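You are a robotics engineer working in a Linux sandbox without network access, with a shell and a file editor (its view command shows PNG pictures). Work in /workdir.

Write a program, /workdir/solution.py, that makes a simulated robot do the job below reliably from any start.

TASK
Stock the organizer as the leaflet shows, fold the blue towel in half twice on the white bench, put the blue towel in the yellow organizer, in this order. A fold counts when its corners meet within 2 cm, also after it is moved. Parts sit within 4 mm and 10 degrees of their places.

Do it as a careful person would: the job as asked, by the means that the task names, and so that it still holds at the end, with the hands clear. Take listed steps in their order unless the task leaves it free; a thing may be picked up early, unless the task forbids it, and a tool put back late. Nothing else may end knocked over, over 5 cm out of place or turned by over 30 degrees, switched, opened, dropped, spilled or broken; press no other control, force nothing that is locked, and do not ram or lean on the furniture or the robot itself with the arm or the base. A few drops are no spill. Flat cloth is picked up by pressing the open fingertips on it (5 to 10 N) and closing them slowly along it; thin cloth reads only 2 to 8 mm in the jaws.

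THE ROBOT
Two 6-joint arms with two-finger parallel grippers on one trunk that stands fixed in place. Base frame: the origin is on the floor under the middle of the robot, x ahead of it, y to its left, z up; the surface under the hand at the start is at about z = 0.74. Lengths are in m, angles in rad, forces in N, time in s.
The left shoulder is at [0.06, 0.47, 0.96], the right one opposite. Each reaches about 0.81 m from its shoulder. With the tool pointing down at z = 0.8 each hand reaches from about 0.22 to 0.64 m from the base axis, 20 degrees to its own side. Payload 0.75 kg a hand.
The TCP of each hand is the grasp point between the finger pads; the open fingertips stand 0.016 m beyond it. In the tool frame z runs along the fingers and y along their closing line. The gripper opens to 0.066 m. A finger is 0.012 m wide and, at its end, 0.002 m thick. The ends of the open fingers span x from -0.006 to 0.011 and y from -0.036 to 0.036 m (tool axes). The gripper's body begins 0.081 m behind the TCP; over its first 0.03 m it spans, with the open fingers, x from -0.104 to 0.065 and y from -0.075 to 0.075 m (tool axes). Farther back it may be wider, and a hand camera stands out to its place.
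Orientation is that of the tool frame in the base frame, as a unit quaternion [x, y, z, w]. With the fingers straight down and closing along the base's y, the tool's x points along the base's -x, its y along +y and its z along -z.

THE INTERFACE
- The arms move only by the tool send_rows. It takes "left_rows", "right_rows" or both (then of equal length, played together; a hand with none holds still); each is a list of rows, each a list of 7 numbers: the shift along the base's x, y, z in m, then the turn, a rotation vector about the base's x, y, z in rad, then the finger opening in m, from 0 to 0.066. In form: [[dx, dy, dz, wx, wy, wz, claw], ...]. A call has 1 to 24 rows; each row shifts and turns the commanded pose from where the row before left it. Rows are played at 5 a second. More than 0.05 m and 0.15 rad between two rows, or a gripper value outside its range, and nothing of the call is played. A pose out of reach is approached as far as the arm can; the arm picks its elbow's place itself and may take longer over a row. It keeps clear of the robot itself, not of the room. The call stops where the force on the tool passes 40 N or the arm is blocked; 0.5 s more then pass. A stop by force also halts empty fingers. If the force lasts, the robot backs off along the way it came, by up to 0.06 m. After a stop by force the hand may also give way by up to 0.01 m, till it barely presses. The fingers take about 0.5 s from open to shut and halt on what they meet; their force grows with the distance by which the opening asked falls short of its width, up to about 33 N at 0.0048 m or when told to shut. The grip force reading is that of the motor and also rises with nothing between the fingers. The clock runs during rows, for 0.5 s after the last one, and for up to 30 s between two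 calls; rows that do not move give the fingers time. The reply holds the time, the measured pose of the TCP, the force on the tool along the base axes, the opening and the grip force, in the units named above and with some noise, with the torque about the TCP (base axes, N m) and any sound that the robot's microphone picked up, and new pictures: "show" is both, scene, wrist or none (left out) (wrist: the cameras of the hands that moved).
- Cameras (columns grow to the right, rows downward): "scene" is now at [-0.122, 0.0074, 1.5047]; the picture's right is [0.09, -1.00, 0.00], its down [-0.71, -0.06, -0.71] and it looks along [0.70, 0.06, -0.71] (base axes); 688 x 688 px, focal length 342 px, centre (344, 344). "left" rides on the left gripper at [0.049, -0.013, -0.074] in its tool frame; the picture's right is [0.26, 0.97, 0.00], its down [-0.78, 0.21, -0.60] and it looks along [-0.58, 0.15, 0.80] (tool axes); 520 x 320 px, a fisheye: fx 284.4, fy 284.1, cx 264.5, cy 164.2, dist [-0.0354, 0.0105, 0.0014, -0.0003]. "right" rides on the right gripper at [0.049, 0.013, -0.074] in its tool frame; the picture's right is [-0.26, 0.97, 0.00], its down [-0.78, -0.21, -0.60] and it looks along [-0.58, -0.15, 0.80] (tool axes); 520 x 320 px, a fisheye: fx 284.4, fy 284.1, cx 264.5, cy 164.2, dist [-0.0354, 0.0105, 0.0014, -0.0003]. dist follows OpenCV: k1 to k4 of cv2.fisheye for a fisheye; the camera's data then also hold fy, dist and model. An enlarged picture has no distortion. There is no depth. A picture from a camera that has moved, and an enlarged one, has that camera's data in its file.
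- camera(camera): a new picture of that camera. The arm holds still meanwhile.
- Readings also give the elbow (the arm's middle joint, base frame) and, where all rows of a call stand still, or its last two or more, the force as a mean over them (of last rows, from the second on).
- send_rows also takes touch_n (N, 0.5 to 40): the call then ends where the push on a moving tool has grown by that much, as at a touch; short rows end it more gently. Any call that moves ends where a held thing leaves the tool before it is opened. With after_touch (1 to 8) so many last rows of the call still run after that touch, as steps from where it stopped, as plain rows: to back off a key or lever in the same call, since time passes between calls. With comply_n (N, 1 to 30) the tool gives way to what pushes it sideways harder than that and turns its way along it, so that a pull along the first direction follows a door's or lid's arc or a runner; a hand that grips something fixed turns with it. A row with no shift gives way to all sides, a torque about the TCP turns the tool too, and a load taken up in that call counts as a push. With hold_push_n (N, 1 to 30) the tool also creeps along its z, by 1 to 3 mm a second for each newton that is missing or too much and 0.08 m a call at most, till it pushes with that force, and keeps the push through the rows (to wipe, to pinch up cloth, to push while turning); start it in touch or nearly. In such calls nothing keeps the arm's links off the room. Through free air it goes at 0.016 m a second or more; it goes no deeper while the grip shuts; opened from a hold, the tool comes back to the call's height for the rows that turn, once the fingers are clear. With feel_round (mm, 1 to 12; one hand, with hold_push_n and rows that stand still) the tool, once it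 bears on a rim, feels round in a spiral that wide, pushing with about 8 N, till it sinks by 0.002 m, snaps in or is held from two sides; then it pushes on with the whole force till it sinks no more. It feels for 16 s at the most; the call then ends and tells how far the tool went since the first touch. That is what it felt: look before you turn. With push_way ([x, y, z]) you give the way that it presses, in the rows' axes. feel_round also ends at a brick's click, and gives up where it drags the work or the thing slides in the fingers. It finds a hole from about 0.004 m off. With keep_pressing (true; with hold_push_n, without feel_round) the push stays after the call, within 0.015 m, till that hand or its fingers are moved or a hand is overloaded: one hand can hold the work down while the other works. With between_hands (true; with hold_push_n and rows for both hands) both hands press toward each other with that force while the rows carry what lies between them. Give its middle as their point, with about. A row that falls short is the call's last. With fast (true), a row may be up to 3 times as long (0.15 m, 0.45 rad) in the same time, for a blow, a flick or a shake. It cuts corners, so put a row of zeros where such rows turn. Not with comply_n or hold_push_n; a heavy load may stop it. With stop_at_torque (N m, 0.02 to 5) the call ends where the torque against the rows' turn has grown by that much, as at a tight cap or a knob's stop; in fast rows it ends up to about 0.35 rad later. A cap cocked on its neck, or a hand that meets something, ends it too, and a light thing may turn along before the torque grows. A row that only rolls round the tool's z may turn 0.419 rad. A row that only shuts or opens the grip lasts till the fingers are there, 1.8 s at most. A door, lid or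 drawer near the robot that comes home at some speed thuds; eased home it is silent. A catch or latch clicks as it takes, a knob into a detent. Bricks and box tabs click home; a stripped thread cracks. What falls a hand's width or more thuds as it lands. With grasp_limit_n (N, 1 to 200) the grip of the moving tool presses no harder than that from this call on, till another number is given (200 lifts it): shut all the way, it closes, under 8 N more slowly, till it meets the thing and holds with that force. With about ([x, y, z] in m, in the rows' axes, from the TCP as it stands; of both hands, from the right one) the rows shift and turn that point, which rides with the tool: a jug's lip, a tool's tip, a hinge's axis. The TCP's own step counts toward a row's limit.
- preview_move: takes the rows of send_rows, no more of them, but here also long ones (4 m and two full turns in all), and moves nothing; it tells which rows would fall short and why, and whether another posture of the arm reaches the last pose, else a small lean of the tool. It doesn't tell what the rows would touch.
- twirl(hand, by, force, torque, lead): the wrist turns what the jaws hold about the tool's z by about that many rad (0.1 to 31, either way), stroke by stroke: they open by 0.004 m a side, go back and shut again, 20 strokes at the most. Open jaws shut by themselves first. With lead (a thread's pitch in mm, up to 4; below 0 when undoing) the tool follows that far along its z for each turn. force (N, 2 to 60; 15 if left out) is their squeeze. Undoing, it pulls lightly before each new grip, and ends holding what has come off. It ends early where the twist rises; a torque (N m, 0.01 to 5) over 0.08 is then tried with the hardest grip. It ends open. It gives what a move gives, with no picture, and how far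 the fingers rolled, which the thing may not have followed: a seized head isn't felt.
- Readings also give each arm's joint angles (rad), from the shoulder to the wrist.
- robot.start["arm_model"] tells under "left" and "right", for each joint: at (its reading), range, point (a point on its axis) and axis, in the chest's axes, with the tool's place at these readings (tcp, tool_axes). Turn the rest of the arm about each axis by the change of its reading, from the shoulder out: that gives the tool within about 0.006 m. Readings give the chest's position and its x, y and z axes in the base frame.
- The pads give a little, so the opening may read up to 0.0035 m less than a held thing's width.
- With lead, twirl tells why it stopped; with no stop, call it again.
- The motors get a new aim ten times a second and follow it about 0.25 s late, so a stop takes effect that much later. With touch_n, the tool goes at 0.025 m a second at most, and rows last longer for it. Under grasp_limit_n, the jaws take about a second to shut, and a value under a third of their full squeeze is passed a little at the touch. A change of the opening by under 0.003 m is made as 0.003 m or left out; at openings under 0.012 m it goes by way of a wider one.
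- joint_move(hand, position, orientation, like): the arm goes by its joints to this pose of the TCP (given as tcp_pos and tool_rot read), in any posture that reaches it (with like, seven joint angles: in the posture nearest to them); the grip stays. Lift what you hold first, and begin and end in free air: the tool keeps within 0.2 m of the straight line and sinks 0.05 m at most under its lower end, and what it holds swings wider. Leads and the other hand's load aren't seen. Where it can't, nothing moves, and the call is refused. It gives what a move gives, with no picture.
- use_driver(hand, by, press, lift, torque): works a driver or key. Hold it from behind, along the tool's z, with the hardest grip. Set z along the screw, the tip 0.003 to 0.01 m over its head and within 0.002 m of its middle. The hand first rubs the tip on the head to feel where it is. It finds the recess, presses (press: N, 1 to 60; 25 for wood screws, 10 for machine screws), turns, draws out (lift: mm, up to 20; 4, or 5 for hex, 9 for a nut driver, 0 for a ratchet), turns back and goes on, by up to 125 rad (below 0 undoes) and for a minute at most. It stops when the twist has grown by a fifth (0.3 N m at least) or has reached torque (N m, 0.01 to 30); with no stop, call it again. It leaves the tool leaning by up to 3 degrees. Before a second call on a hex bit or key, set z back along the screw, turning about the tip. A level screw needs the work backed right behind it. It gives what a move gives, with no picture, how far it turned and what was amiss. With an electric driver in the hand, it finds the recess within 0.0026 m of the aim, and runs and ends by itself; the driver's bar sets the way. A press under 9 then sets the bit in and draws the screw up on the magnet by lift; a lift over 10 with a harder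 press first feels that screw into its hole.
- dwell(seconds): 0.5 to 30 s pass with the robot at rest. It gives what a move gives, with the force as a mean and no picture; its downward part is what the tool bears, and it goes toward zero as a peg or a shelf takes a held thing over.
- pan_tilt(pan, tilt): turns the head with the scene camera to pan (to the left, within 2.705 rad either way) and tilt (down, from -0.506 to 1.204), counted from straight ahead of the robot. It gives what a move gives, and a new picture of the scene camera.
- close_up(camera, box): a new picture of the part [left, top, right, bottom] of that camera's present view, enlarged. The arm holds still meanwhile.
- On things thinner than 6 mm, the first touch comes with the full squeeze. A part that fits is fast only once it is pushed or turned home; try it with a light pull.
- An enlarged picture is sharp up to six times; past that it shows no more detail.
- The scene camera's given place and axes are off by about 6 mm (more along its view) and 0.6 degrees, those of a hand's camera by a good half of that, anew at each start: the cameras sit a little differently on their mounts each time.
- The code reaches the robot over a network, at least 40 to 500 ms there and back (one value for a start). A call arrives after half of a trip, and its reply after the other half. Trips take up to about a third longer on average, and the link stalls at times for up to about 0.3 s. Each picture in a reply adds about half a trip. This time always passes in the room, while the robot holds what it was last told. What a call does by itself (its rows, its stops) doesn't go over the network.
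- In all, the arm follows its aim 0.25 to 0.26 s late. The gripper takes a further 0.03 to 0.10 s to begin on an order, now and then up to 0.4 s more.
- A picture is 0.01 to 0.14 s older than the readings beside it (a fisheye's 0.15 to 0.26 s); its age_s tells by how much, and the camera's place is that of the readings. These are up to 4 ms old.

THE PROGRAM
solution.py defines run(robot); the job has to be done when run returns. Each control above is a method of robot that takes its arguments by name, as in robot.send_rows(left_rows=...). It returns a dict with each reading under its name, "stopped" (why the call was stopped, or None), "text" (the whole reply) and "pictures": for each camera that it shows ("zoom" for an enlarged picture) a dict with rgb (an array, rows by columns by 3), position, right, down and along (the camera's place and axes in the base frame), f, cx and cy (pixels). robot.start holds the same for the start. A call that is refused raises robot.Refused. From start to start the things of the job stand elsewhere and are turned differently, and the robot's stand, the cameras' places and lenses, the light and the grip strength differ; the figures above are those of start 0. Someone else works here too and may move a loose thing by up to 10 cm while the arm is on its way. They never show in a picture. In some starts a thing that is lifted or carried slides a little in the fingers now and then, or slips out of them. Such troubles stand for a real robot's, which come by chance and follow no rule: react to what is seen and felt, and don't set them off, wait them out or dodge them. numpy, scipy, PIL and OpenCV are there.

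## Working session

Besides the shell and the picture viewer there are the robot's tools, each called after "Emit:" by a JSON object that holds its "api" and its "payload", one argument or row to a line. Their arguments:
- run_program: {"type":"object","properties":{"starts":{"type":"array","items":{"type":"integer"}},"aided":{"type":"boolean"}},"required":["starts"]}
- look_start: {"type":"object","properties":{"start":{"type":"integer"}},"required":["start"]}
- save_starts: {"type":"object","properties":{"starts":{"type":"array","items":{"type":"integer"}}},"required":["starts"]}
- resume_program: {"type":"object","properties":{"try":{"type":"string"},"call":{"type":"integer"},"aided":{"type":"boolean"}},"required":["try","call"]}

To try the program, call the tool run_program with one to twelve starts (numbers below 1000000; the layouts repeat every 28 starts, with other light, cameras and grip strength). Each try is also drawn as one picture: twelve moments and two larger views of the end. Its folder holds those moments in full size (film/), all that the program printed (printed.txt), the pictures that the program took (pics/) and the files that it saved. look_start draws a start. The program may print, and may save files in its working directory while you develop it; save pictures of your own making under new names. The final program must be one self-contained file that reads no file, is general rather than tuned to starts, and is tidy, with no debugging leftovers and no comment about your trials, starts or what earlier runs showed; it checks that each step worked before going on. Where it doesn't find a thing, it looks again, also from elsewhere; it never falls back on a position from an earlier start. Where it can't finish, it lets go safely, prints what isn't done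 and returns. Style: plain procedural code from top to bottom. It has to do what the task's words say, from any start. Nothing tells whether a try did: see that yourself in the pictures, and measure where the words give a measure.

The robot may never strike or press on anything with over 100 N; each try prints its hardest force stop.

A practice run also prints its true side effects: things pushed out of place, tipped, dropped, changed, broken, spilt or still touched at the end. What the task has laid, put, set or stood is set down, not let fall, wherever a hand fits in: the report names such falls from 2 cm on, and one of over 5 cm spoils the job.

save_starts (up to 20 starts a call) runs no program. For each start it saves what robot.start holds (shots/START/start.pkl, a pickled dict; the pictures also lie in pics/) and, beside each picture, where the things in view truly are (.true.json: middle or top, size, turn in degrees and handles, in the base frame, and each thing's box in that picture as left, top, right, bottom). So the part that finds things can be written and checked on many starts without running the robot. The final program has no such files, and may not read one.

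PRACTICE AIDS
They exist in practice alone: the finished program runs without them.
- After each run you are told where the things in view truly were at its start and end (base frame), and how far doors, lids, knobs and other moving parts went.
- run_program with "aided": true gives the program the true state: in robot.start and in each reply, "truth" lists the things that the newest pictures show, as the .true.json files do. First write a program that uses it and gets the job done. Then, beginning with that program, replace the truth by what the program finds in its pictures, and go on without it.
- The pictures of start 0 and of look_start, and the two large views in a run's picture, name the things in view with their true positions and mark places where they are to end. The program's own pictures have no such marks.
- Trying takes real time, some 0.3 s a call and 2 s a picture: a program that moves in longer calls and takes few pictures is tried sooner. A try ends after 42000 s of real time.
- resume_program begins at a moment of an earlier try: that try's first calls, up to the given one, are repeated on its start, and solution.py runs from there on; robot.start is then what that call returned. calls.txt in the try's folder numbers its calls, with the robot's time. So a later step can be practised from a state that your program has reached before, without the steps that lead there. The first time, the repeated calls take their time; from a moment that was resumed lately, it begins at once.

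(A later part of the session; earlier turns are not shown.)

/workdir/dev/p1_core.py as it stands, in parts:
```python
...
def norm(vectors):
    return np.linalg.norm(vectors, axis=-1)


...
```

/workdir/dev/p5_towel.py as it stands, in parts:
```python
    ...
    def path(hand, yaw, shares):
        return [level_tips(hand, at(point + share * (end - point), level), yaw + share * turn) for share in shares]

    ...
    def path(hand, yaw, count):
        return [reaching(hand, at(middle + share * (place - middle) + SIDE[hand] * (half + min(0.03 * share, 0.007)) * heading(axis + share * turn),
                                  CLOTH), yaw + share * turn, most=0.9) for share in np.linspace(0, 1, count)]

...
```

View /workdir/view/a.png

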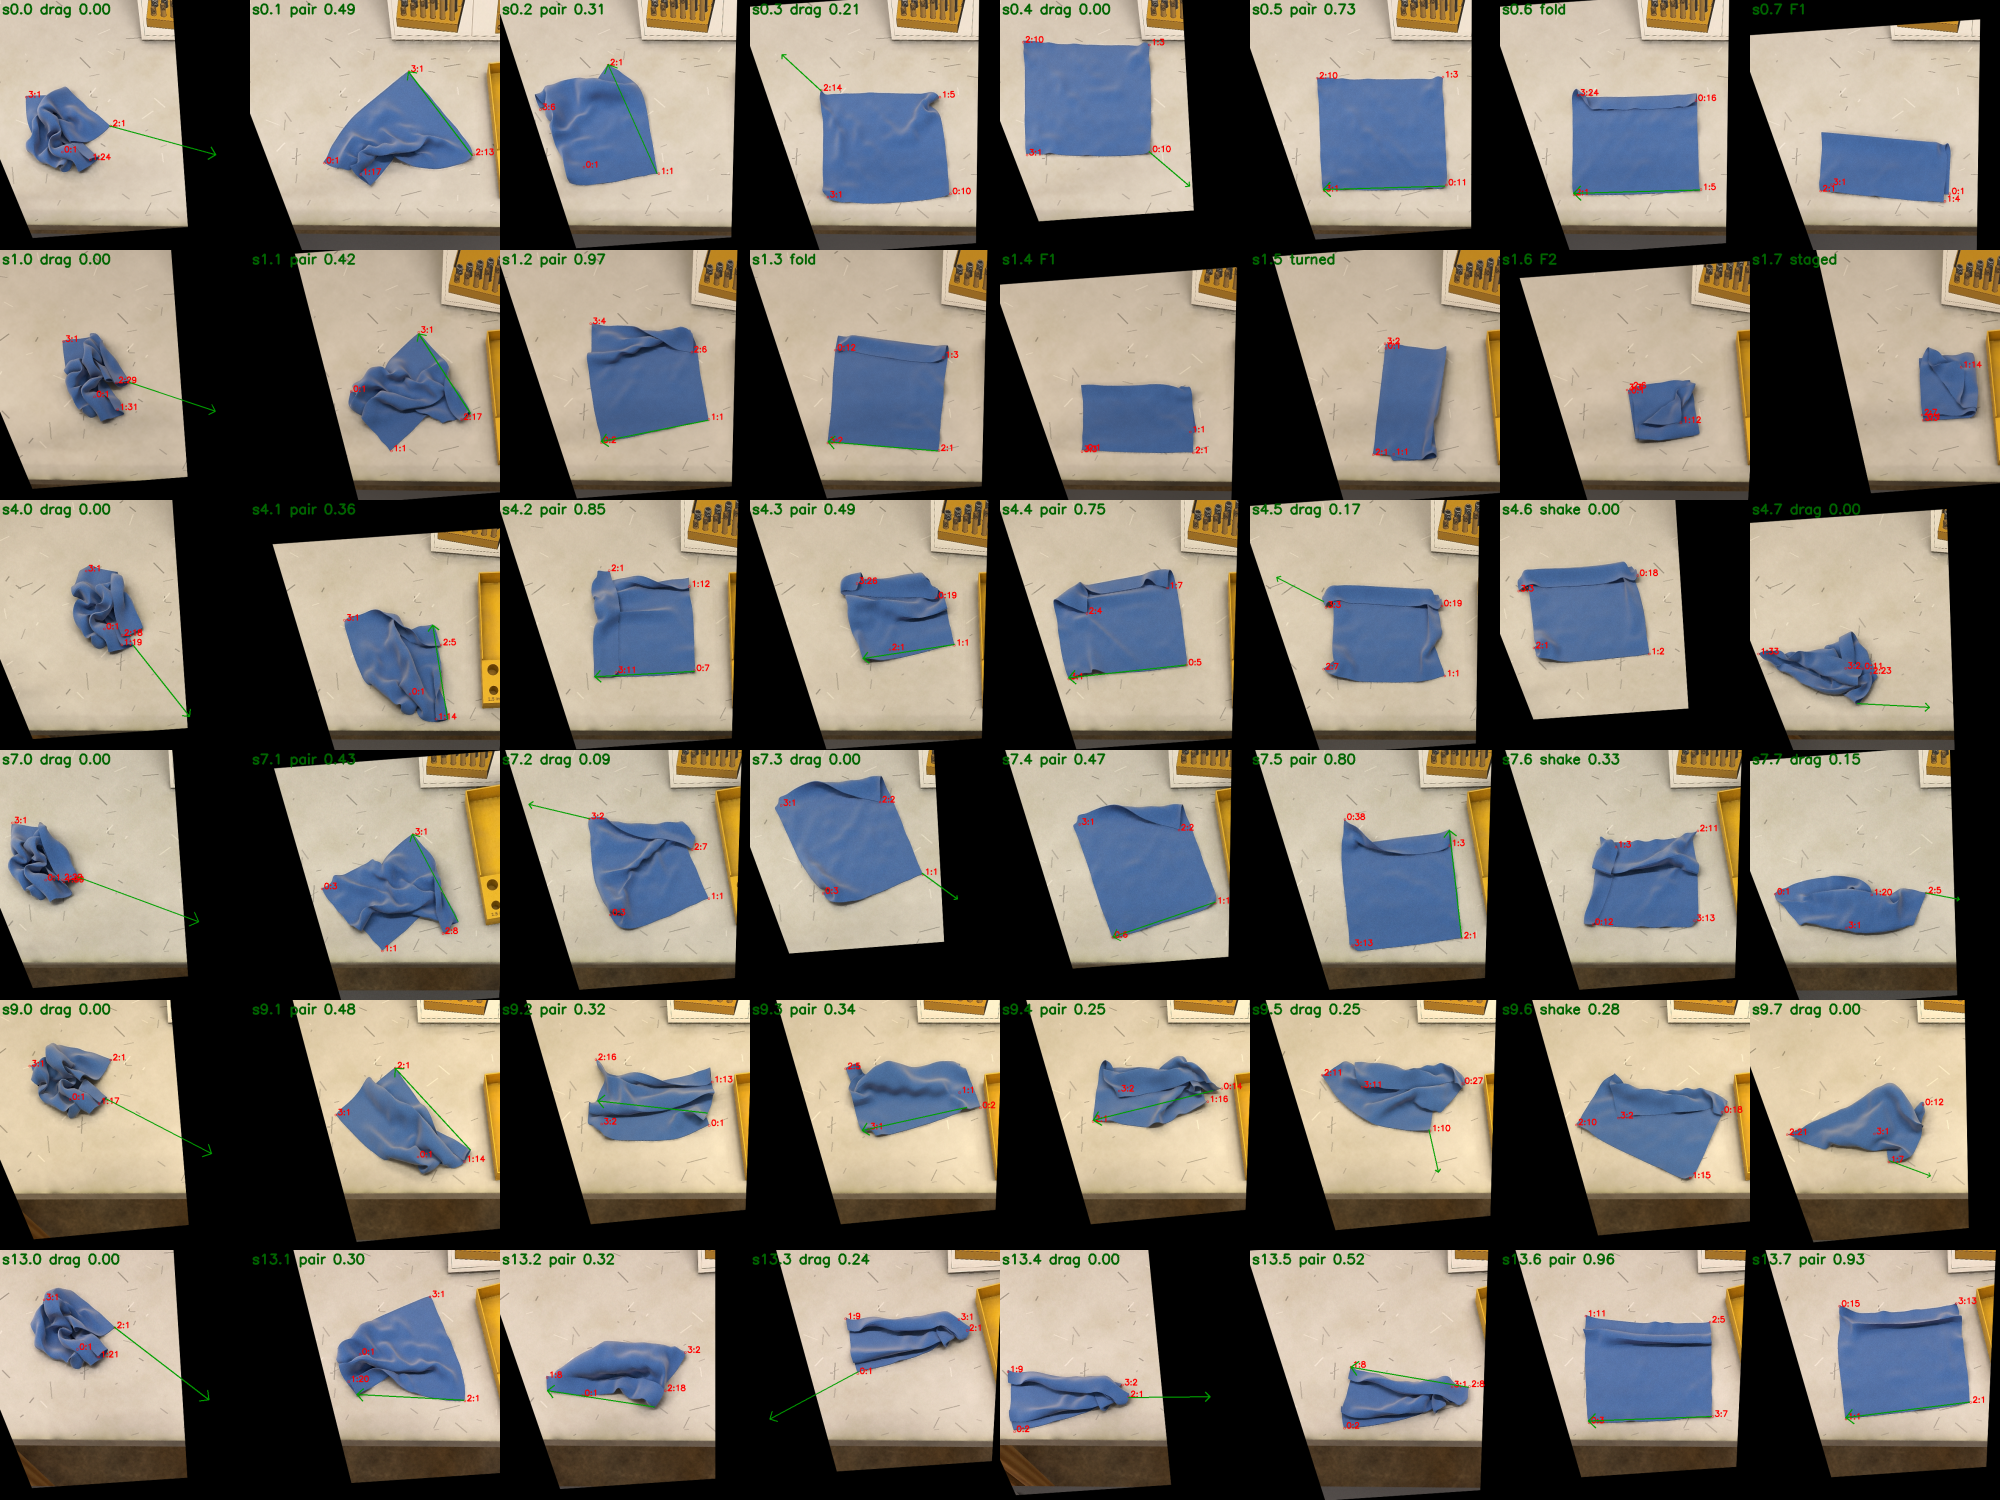

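```bash
cd /workdir; tail -22 runs/074_start6/log.txt | cut -c1-170; echo; tail -14 runs/074_start21/log.txt | cut -c1-170; echo; grep -hE "spread |hang |laid " runs/074_start{1,0,13}/log.txt | cut -c1-120 | head -24; cat dev/chain.py
```

```text
34   pushed left [28, -189, -1] [14, 14, -1] [-19.2  17.3   8.3]
40   slid [23, -184, 98] of [24, -178, 77] now [ 0.5736 -0.2058  1.7787] left [-18]
40 LOOK area 0.29 [97] ['75', '128'] [537, 308] None
40    sides [72, 62, 49, 32, 37, 62, 91, 120, 150, 180, 211, 66, 60, 52, 42, 42, 46, 65, 92, 122, 154, 186]
40 TOP 0 drag 0.00 0.31 [575, 353, 741, 550, 286, 760, 651, 242, 741, 684, 470, 741]
48    nip left seen [-4, -1] effort 0.47 c2[3,-1,-1]
51     down ([1, 0, 1], [4, -9, -5])
59     closed ('left', 0.0021, 'c2[-4,-3,10]')
74 LOOK area 0.39 [226] ['102', '119'] [403, 4] None
74    sides [29, 18, 28, 49, 70, 92, 114, 137, 159, 183, 207, 16, 13, 40, 14, 16, 33, 62, 91, 113, 135, 158]
74 TOP 1 pair 0.24 0.44 [582, 299, 750, 479, 240, 764, 397, -7, 763, 653, 96, 741]
78    nip right seen [-3, -2] effort 0.34 c2[-36,17,21]
81     down ([2, -1, 0], [2, -8, 4])
85     closed ('right', 0.0017, 'c2[-47,2,12]')
85    pinch left effort 0.69 c3[-2,-11,-1]
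92     down ([2, -2, 3], [-9, -17, 2])
101     closed ('left', 0.0029, 'c3[20,-10,24]')
101    spread [247] [202] [0.0029, 0.0017]
106    hang [543, 281, 855, 499, 112, 797, 482, 25, 1082, 534, 289, 1099] [] 
114    laid [482, 263, 741, 394, 111, 741, 564, 24, 741, 607, 286, 741] [] 
119     OUT OF REACH right [0.615  0.0268 0.739  0.9514 0.     0.    ]
127 GIVEUP the towel is not to be seen

415    pinch left effort 0.00 c0[14,-10,-1]
421     down ([3, -2, 2], [-7, -11, -2])
426     closed ('left', 0.0051, 'c0[-5,25,-5]')
440 LOOK area 0.36 [316] ['36', '126'] [324, 524] None
440    sides [7, 5, 15, 34, 54, 76, 103, 132, 163, 194, 226, 1, 19, 47, 77, 108, 140, 172, 203, 227, 250, 276]
440 TOP 11 drag 0.00 0.23 [265, 592, 912, 229, 624, 723, 470, 594, 755, 327, 518, 745]
444    nip: not seen left False
444    pinch left effort 0.00 c1[-61,-57,-739]
450     down ([0, 0, -1], [2, 0, 4])
454     closed ('left', 0.0, 'c1[-41,-44,-744]')
458    pinch left effort 0.00 c1[-61,-57,-739]
461     down ([1, 1, -1], [3, -7, 12])
465     closed ('left', 0.0, 'c1[-33,-39,-745]')
471 GIVEUP the towel is not to be seen

92    spread [250] [207] [0.0095, 0.0027]
97    hang [466, 278, 817, 432, -4, 847, 396, 30, 1089, 450, 290, 1114] [] 
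105    laid [336, 266, 742, 401, -18, 741, 572, 24, 743, 626, 291, 745] [] 
157    spread [288] [242] [0.0023, 0.0027]
160    hang [402, 296, 1115, 430, 42, 1102, 448, 27, 796, 453, 321, 813] [] 
168    laid [573, 296, 759, 601, 39, 753, 324, 30, 741, 338, 326, 742] [] 
88    spread [278] [224] [0.008, 0.0018]
93    hang [433, 299, 855, 399, 100, 801, 410, 31, 1114, 457, 292, 1106] [] 
101    laid [408, 301, 741, 312, 83, 741, 582, 35, 765, 622, 297, 753] [] 
145    spread [315] [278] [0.0018, 0.0025]
150    hang [423, 31, 814, 431, 23, 1063, 454, 315, 1069, 442, 315, 833] [] 
158    laid [332, 0, 748, 586, 21, 750, 605, 316, 755, 331, 325, 741] [] 
256    spread [321] [287] [0.0022, 0.002]
260    hang [418, 22, 1092, 442, 7, 807, 448, 335, 804, 428, 320, 1067] [] 
268    laid [568, 18, 763, 337, 3, 745, 333, 337, 741, 579, 318, 751] [] 
360    spread [328] [282] [0.0083, 0.0018]
366    hang [372, 128, 859, 431, 20, 1037, 414, 286, 1053, 430, 293, 1076] [] 3-2[16,7,23]
373    laid [403, 120, 741, 585, 20, 743, 549, 289, 755, 578, 295, 753] [] 2-3[-29,-6,2]
452    spread [292] [267] [0.0027, 0.0022]
456    hang [435, 21, 902, 411, -17, 1121, 403, 278, 1042, 412, 293, 998] [] 2-3[-9,-15,44]
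464    laid [494, 25, 741, 582, -8, 769, 542, 290, 744, 494, 291, 749] [] 3-2[-48,1,5]
571    spread [328] [291] [0.003, 0.0035]
575    hang [373, 11, 909, 430, 29, 1099, 376, 319, 1030, 435, 309, 930] [] 
583    laid [439, 11, 742, 577, 30, 778, 511, 322, 743, 481, 308, 741] [] 2-3[30,14,2]
import numpy as np
def sim(rows,L=0.31,c=0.04,drag=1.0,mu=0.3,N=16):
    l=L/N; p=np.c_[np.zeros(N+1),L+c-l*np.arange(N+1)]; v=0*p; dt=0.002
    aim=np.vstack([[0,L+c],[0,L+c]+np.cumsum(rows,0)]); T=0.2*np.arange(len(aim)); h=p[0].copy(); h2=h.copy(); first=None; far=0
    for t in np.arange(0,T[-1]+1.0,dt):
        a=np.array([np.interp(t-0.1,T,aim[:,k]) for k in (0,1)]); h2+=(a-h2)*dt/0.075; h+=(h2-h)*dt/0.075
        v[:,1]-=9.81*dt; v*=1-drag*dt; q=p+v*dt; q[0]=h
        for it in range(25):
            for o in (0,1):
                i=np.arange(o,N,2); d=q[i+1]-q[i]; n=np.linalg.norm(d,axis=1)[:,None]; e=d/n*(n-l)/2; q[i]+=e; q[i+1]-=e; q[0]=h
        pen=np.maximum(-q[:,1],0)
        if pen.any():
            if first is None: d=q[-1]-q[-3]; first=(t,np.degrees(np.arctan2(d[0],-d[1])),q[-1,0],v[-1].copy())
            q[:,1]+=pen; dx=q[:,0]-p[:,0]; q[:,0]-=np.clip(dx,-mu*pen,mu*pen)
        v=(q-p)/dt; p=q; far=max(far,h[0])
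    lying=p[p[:,1]<0.002]; 
    return 't %.2f ang %3.0f xtouch %.3f v %s | tip %.3f lying %.3f span %.3f hand %s far %.3f'%(*first[:3],first[3].round(2),p[-1,0],l*(len(lying)-1),lying[-1,0]-lying[0,0],h.round(3),far) if first else 'none'
if __name__=='__main__':
  for name,c,rows in [('slow',.04,[(-.02,-.015)]*12),
    ('n1',.02,[(.049,0)]*2+[(-.042,-.025)]+[(-.03,-.039)]*4),
    ('f1',.04,[(.06,0)]*2+[(-.06,-.05),(-.05,-.08),(-.04,-.06)]),
    ('f2',.04,[(.08,0)]*2+[(-.06,-.05),(-.05,-.08),(-.04,-.06)]),
    ('f3',.04,[(.08,0)]*2+[(-.04,-.07),(-.05,-.08),(-.05,-.05)]),
    ('f4',.04,[(-.04,0)]*2+[(.06,0)]*2+[(0,-.02),(-.06,-.09),(-.05,-.07),(-.03,-.02)]),
    ('f5',.04,[(.1,0),(.1,0),(-.03,-.08),(-.06,-.08),(-.05,-.04)]),
    ]:
    for drag in (0.5,3): print(name,drag,sim(np.array(rows),c=c,drag=drag))
```

```bash
cd /workdir; python3 dev/mm.py 074 6 330 0:hang_s:0,1,2 1:hang_s 4:hang_s:0,1 7:hang_s:0 9:hang_s:0,1,2 13:hang_s:0,1,2 23:hang_s:0,1 8:hang_s:0 3:hang_s:0
```

```text
(no output)
```

View /workdir/view/a.png

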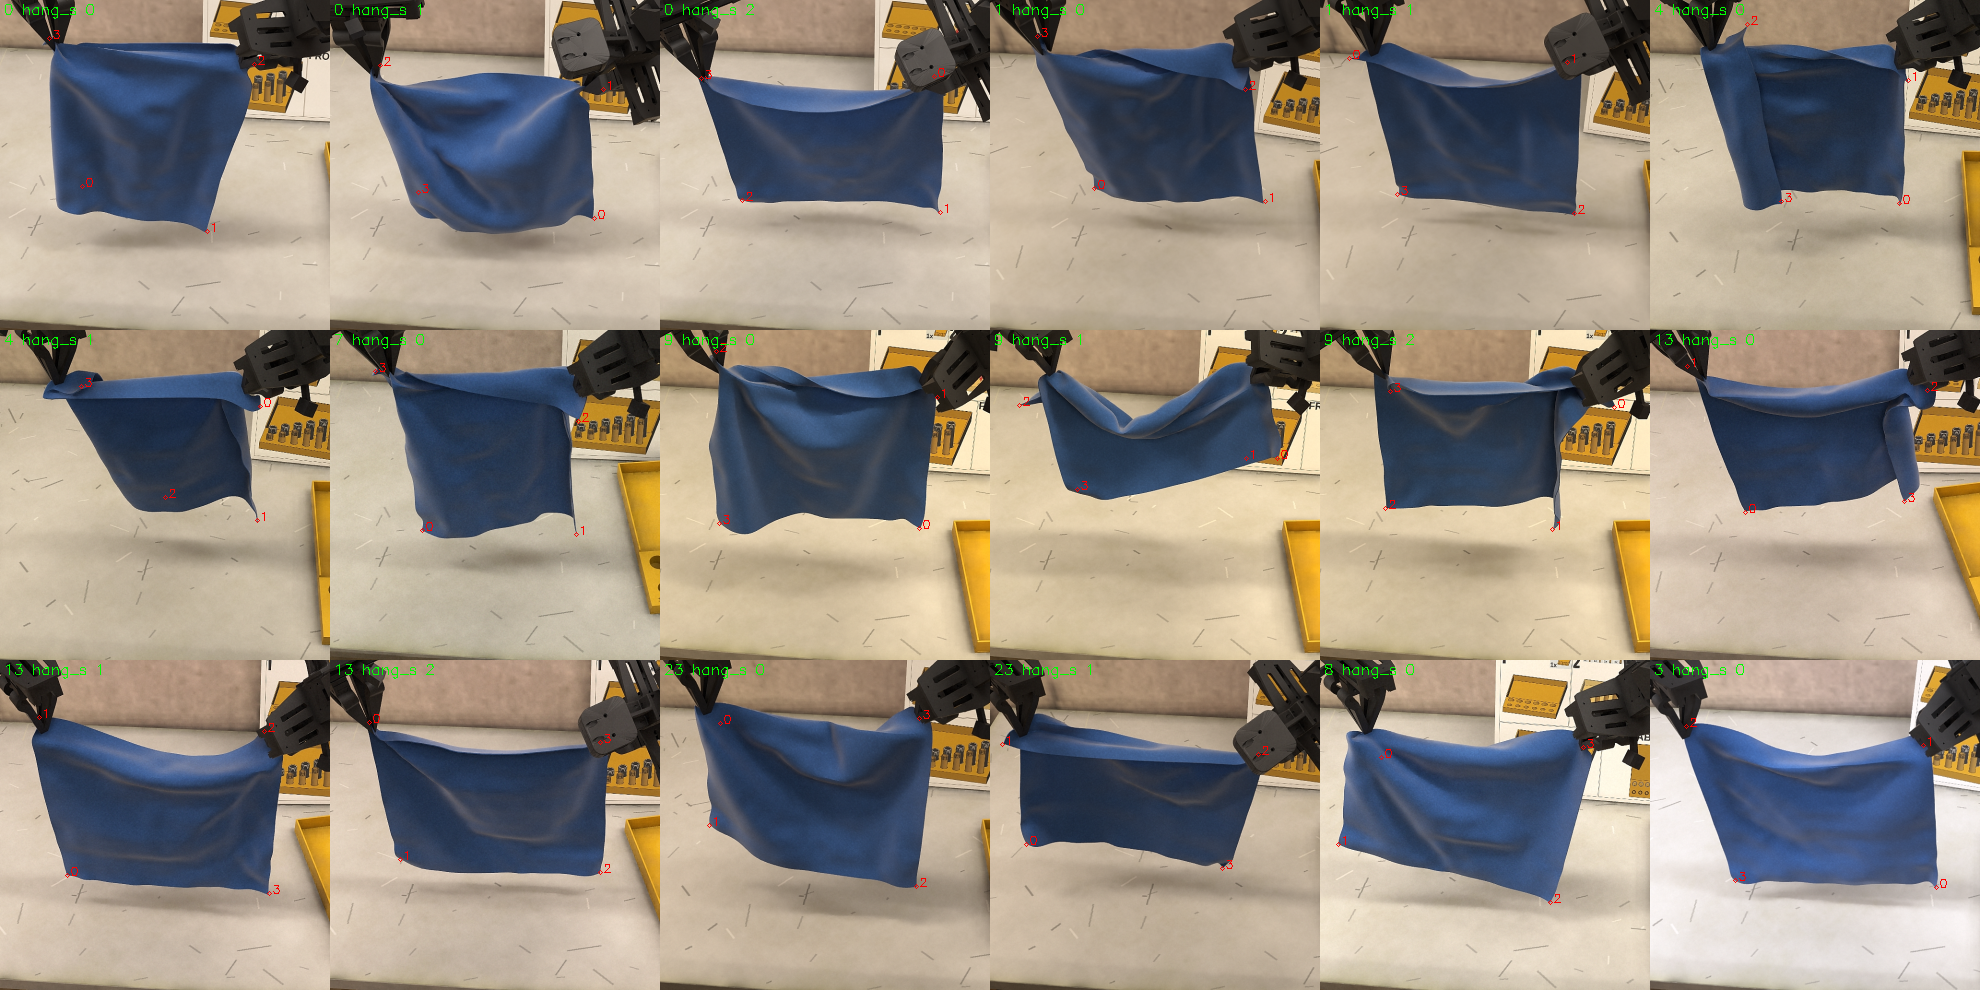

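```bash
cd /workdir
cat > dev/chain2.py <<'EOF'
import numpy as np, sys
def sim(R,L,c,drag,mu=0.3,N=12):
    # R: (B,K,2) cumulative hand shifts
    B,K,_=R.shape; l=(L/N)[:,None,None]; p=np.zeros((B,N+1,2)); p[...,1]=(L+c)[:,None]-l[:,0]*np.arange(N+1); v=0*p; dt=0.004
    aim=np.concatenate([0*R[:,:1],R],1)+p[:,:1]; h=p[:,0].copy(); h2=h.copy(); first=np.full((B,4),np.nan); far=np.zeros(B); hand=np.zeros(B)
    for t in np.arange(0,0.2*K+0.7,dt):
        s=np.clip((t-0.1)/0.2,0,K-1e-9); k=int(s); a=aim[:,k]+(s-k)*(aim[:,k+1]-aim[:,k]); h2+=(a-h2)*dt/0.075; h+=(h2-h)*dt/0.075
        v[...,1]-=9.81*dt; v*=1-drag[:,None,None]*dt; q=p+v*dt; q[:,0]=h
        for it in range(14):
            for o in (0,1):
                d=q[:,o+1::2]-q[:,o:-1:2]; n=np.linalg.norm(d,axis=2,keepdims=True); e=d/n*(n-l)/2*1.5; q[:,o:-1:2]+=e; q[:,o+1::2]-=e; q[:,0]=h
        pen=np.maximum(-q[...,1],0); new=pen.any(1)&np.isnan(first[:,0]); d=q[:,-1]-q[:,-3]
        first[new]=np.c_[np.degrees(np.arctan2(d[:,0],-d[:,1])),v[:,-1],q[:,-1,0]][new]
        q[...,1]+=pen; q[...,0]-=np.clip(q[...,0]-p[...,0],-mu*pen,mu*pen); v=(q-p)/dt; p=q; far=np.maximum(far,p[:,-1,0]); hand=np.maximum(hand,h[:,0])
    seg=np.diff(p,axis=1); lying=p[:,1:,1]<0.004; lying=lying[:,1:]&lying[:,:-1]; slack=((l[:,0]-seg[:,1:,0])*lying).sum(1)
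    return dict(ang=first[:,0],vx=first[:,1],vz=first[:,2],tip=p[:,-1,0],far=far,slack=slack,lying=lying.sum(1)*l[:,0,0],hand=hand)
CASES=np.array([(.30,.05,.5),(.30,.05,2.5),(.26,.05,1.),(.28,.075,1.),(.31,.035,1.)])
def run(R):
    n=len(CASES); r=sim(np.repeat(R,n,0),*np.tile(CASES,(len(R),1)).T); return {k:v.reshape(len(R),n) for k,v in r.items()}
def show(R):
    r=run(np.array(R)[None]); print(np.round(R,3).tolist()); [print('   ',k,np.round(v[0],3)) for k,v in r.items()]
if __name__=='__main__':
    show([(.06,0),(.12,0),(.06,-.04),(.01,-.12),(-.03,-.18)])
    rng=np.random.default_rng(0)
    for target in (.2,.28):
        m=np.array([(.06,0),(.12,0),(.12,-.03),(.1,-.12),(.05,-.2),(.0,-.22)]); s=np.full(m.shape,.03)
        for g in range(9):
            R=m+s*rng.standard_normal((150,)+m.shape); R[...,1]=np.clip(R[...,1],-.27,0); R[...,0]=np.clip(R[...,0],-.1,.12-.25*R[...,1]); r=run(R)
            step=np.linalg.norm(np.diff(np.concatenate([0*R[:,:1],R],1),axis=1),axis=2)
            cost=(np.abs(r['tip']-target)+3*r['slack']+.002*np.maximum(55-np.nan_to_num(r['ang']),0)+.08*np.maximum(np.nan_to_num(r['vx'],nan=2)+.1,0)+np.maximum(.06-r['lying'],0)+.5*(r['far']-r['tip'])).mean(1)+3*np.maximum(step-.1,0).sum(1)
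            o=np.argsort(cost)[:15]; m=R[o].mean(0); s=R[o].std(0)+.003
        print(target,cost[o[0]]); show(m)
EOF
time python3 dev/chain2.py
```

```text
[[0.06, 0.0], [0.12, 0.0], [0.06, -0.04], [0.01, -0.12], [-0.03, -0.18]]
    ang [46.102 38.639 43.868 33.781 47.26 ]
    vx [-0.555 -0.169 -0.542 -0.741 -0.222]
    vz [-0.612 -0.344 -0.588 -0.654 -0.358]
    tip [0.07  0.114 0.079 0.043 0.109]
    far [0.196 0.162 0.182 0.184 0.188]
    slack [ 0. -0.  0.  0. -0.]
    lying [0.125 0.125 0.13  0.093 0.129]
    hand [0.097 0.097 0.097 0.097 0.097]
0.2 0.0431832407839192
[[0.032, -0.019], [0.125, -0.027], [0.075, -0.026], [0.084, -0.118], [0.073, -0.192], [0.036, -0.183]]
    ang [53.557 40.988 49.962 39.058 53.616]
    vx [-0.296  0.048 -0.315 -0.498  0.019]
    vz [-0.687 -0.348 -0.671 -0.752 -0.351]
    tip [0.194 0.175 0.178 0.165 0.201]
    far [0.215 0.179 0.199 0.202 0.206]
    slack [-0.  0. -0. -0. -0.]
    lying [0.125 0.1   0.13  0.093 0.129]
    hand [0.098 0.098 0.098 0.098 0.098]
0.28 0.12344733678900763
[[0.026, -0.012], [0.122, -0.017], [0.068, -0.029], [0.085, -0.116], [0.077, -0.177], [0.02, -0.185]]
    ang [55.473 42.333 51.732 39.301 55.708]
    vx [-0.292  0.053 -0.315 -0.513  0.001]
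    vz [-0.691 -0.333 -0.68  -0.757 -0.361]
    tip [0.187 0.165 0.172 0.157 0.193]
    far [0.206 0.171 0.191 0.194 0.197]
    slack [-0. -0. -0. -0. -0.]
    lying [0.125 0.125 0.13  0.093 0.129]
    hand [0.094 0.094 0.094 0.094 0.094]
real	1m12.221s
user	1m11.387s
sys	0m0.167s
```

```bash
cd /workdir; cat > /tmp/o.py <<'EOF'
import sys; sys.path.insert(0,'/workdir/dev')
from chain2 import *
rng=np.random.default_rng(int(sys.argv[1])); lim=float(sys.argv[2]); target=lim+0.15
m=np.array([(.3,0),(.9,0),(1,-.02),(.9,-.06),(.9,-.14),(.8,-.2),(.6,-.21)])*[lim,1] if lim>0.05 else np.array([(-.07,0),(-.15,0),(-.08,0),(0,-.01),(0,-.06),(0,-.15),(-.04,-.21)])
s=np.full(m.shape,.025)
for g in range(14):
    R=m+s*rng.standard_normal((150,)+m.shape); R[...,1]=np.clip(R[...,1],-.27,0); R[...,0]=np.clip(R[...,0],-.2,lim-.25*R[...,1]); r=run(R)
    step=np.linalg.norm(np.diff(np.concatenate([0*R[:,:1],R],1),axis=1),axis=2)
    cost=(np.maximum(target-r['tip'],0)+3*r['slack']+.001*np.maximum(50-np.nan_to_num(r['ang']),0)+.08*np.maximum(np.nan_to_num(r['vx'],nan=2)+.05,0)+np.maximum(.06-r['lying'],0)+.5*(r['far']-r['tip'])).mean(1)+3*np.maximum(step-.11,0).sum(1)
    o=np.argsort(cost)[:15]; m=R[o].mean(0); s=R[o].std(0)+.003
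print(lim,cost[o[0]]); show(m)
EOF
(python3 /tmp/o.py 0 0.18 > /tmp/o1.txt &  python3 /tmp/o.py 1 0.0 > /tmp/o2.txt; wait); cat /tmp/o1.txt /tmp/o2.txt
```

```text
0.18 0.04163468742262493
[[0.081, -0.019], [0.184, -0.033], [0.179, -0.011], [0.188, -0.116], [0.197, -0.21], [0.153, -0.177], [0.133, -0.199]]
    ang [43.165 33.613 41.239 33.594 45.217]
    vx [-0.257  0.139 -0.239 -0.396  0.039]
    vz [-0.7   -0.413 -0.656 -0.729 -0.481]
    tip [0.32  0.292 0.299 0.29  0.328]
    far [0.339 0.295 0.313 0.319 0.332]
    slack [-0.  0. -0. -0. -0.]
    lying [0.125 0.15  0.13  0.117 0.155]
    hand [0.192 0.192 0.192 0.192 0.192]
0.0 0.023595077543151436
[[-0.086, -0.008], [-0.166, -0.041], [-0.09, -0.008], [0.002, -0.032], [-0.012, -0.02], [0.007, -0.122], [0.012, -0.225]]
    ang [50.122 41.552 52.336 44.682 50.719]
    vx [-0.386  0.227 -0.371 -0.478 -0.07 ]
    vz [-0.955 -0.402 -0.894 -0.934 -0.663]
    tip [0.165 0.134 0.147 0.137 0.187]
    far [0.217 0.134 0.179 0.186 0.196]
    slack [ 0.    0.05  0.    0.   -0.  ]
    lying [0.175 0.175 0.152 0.14  0.181]
    hand [0.012 0.012 0.012 0.012 0.012]
```

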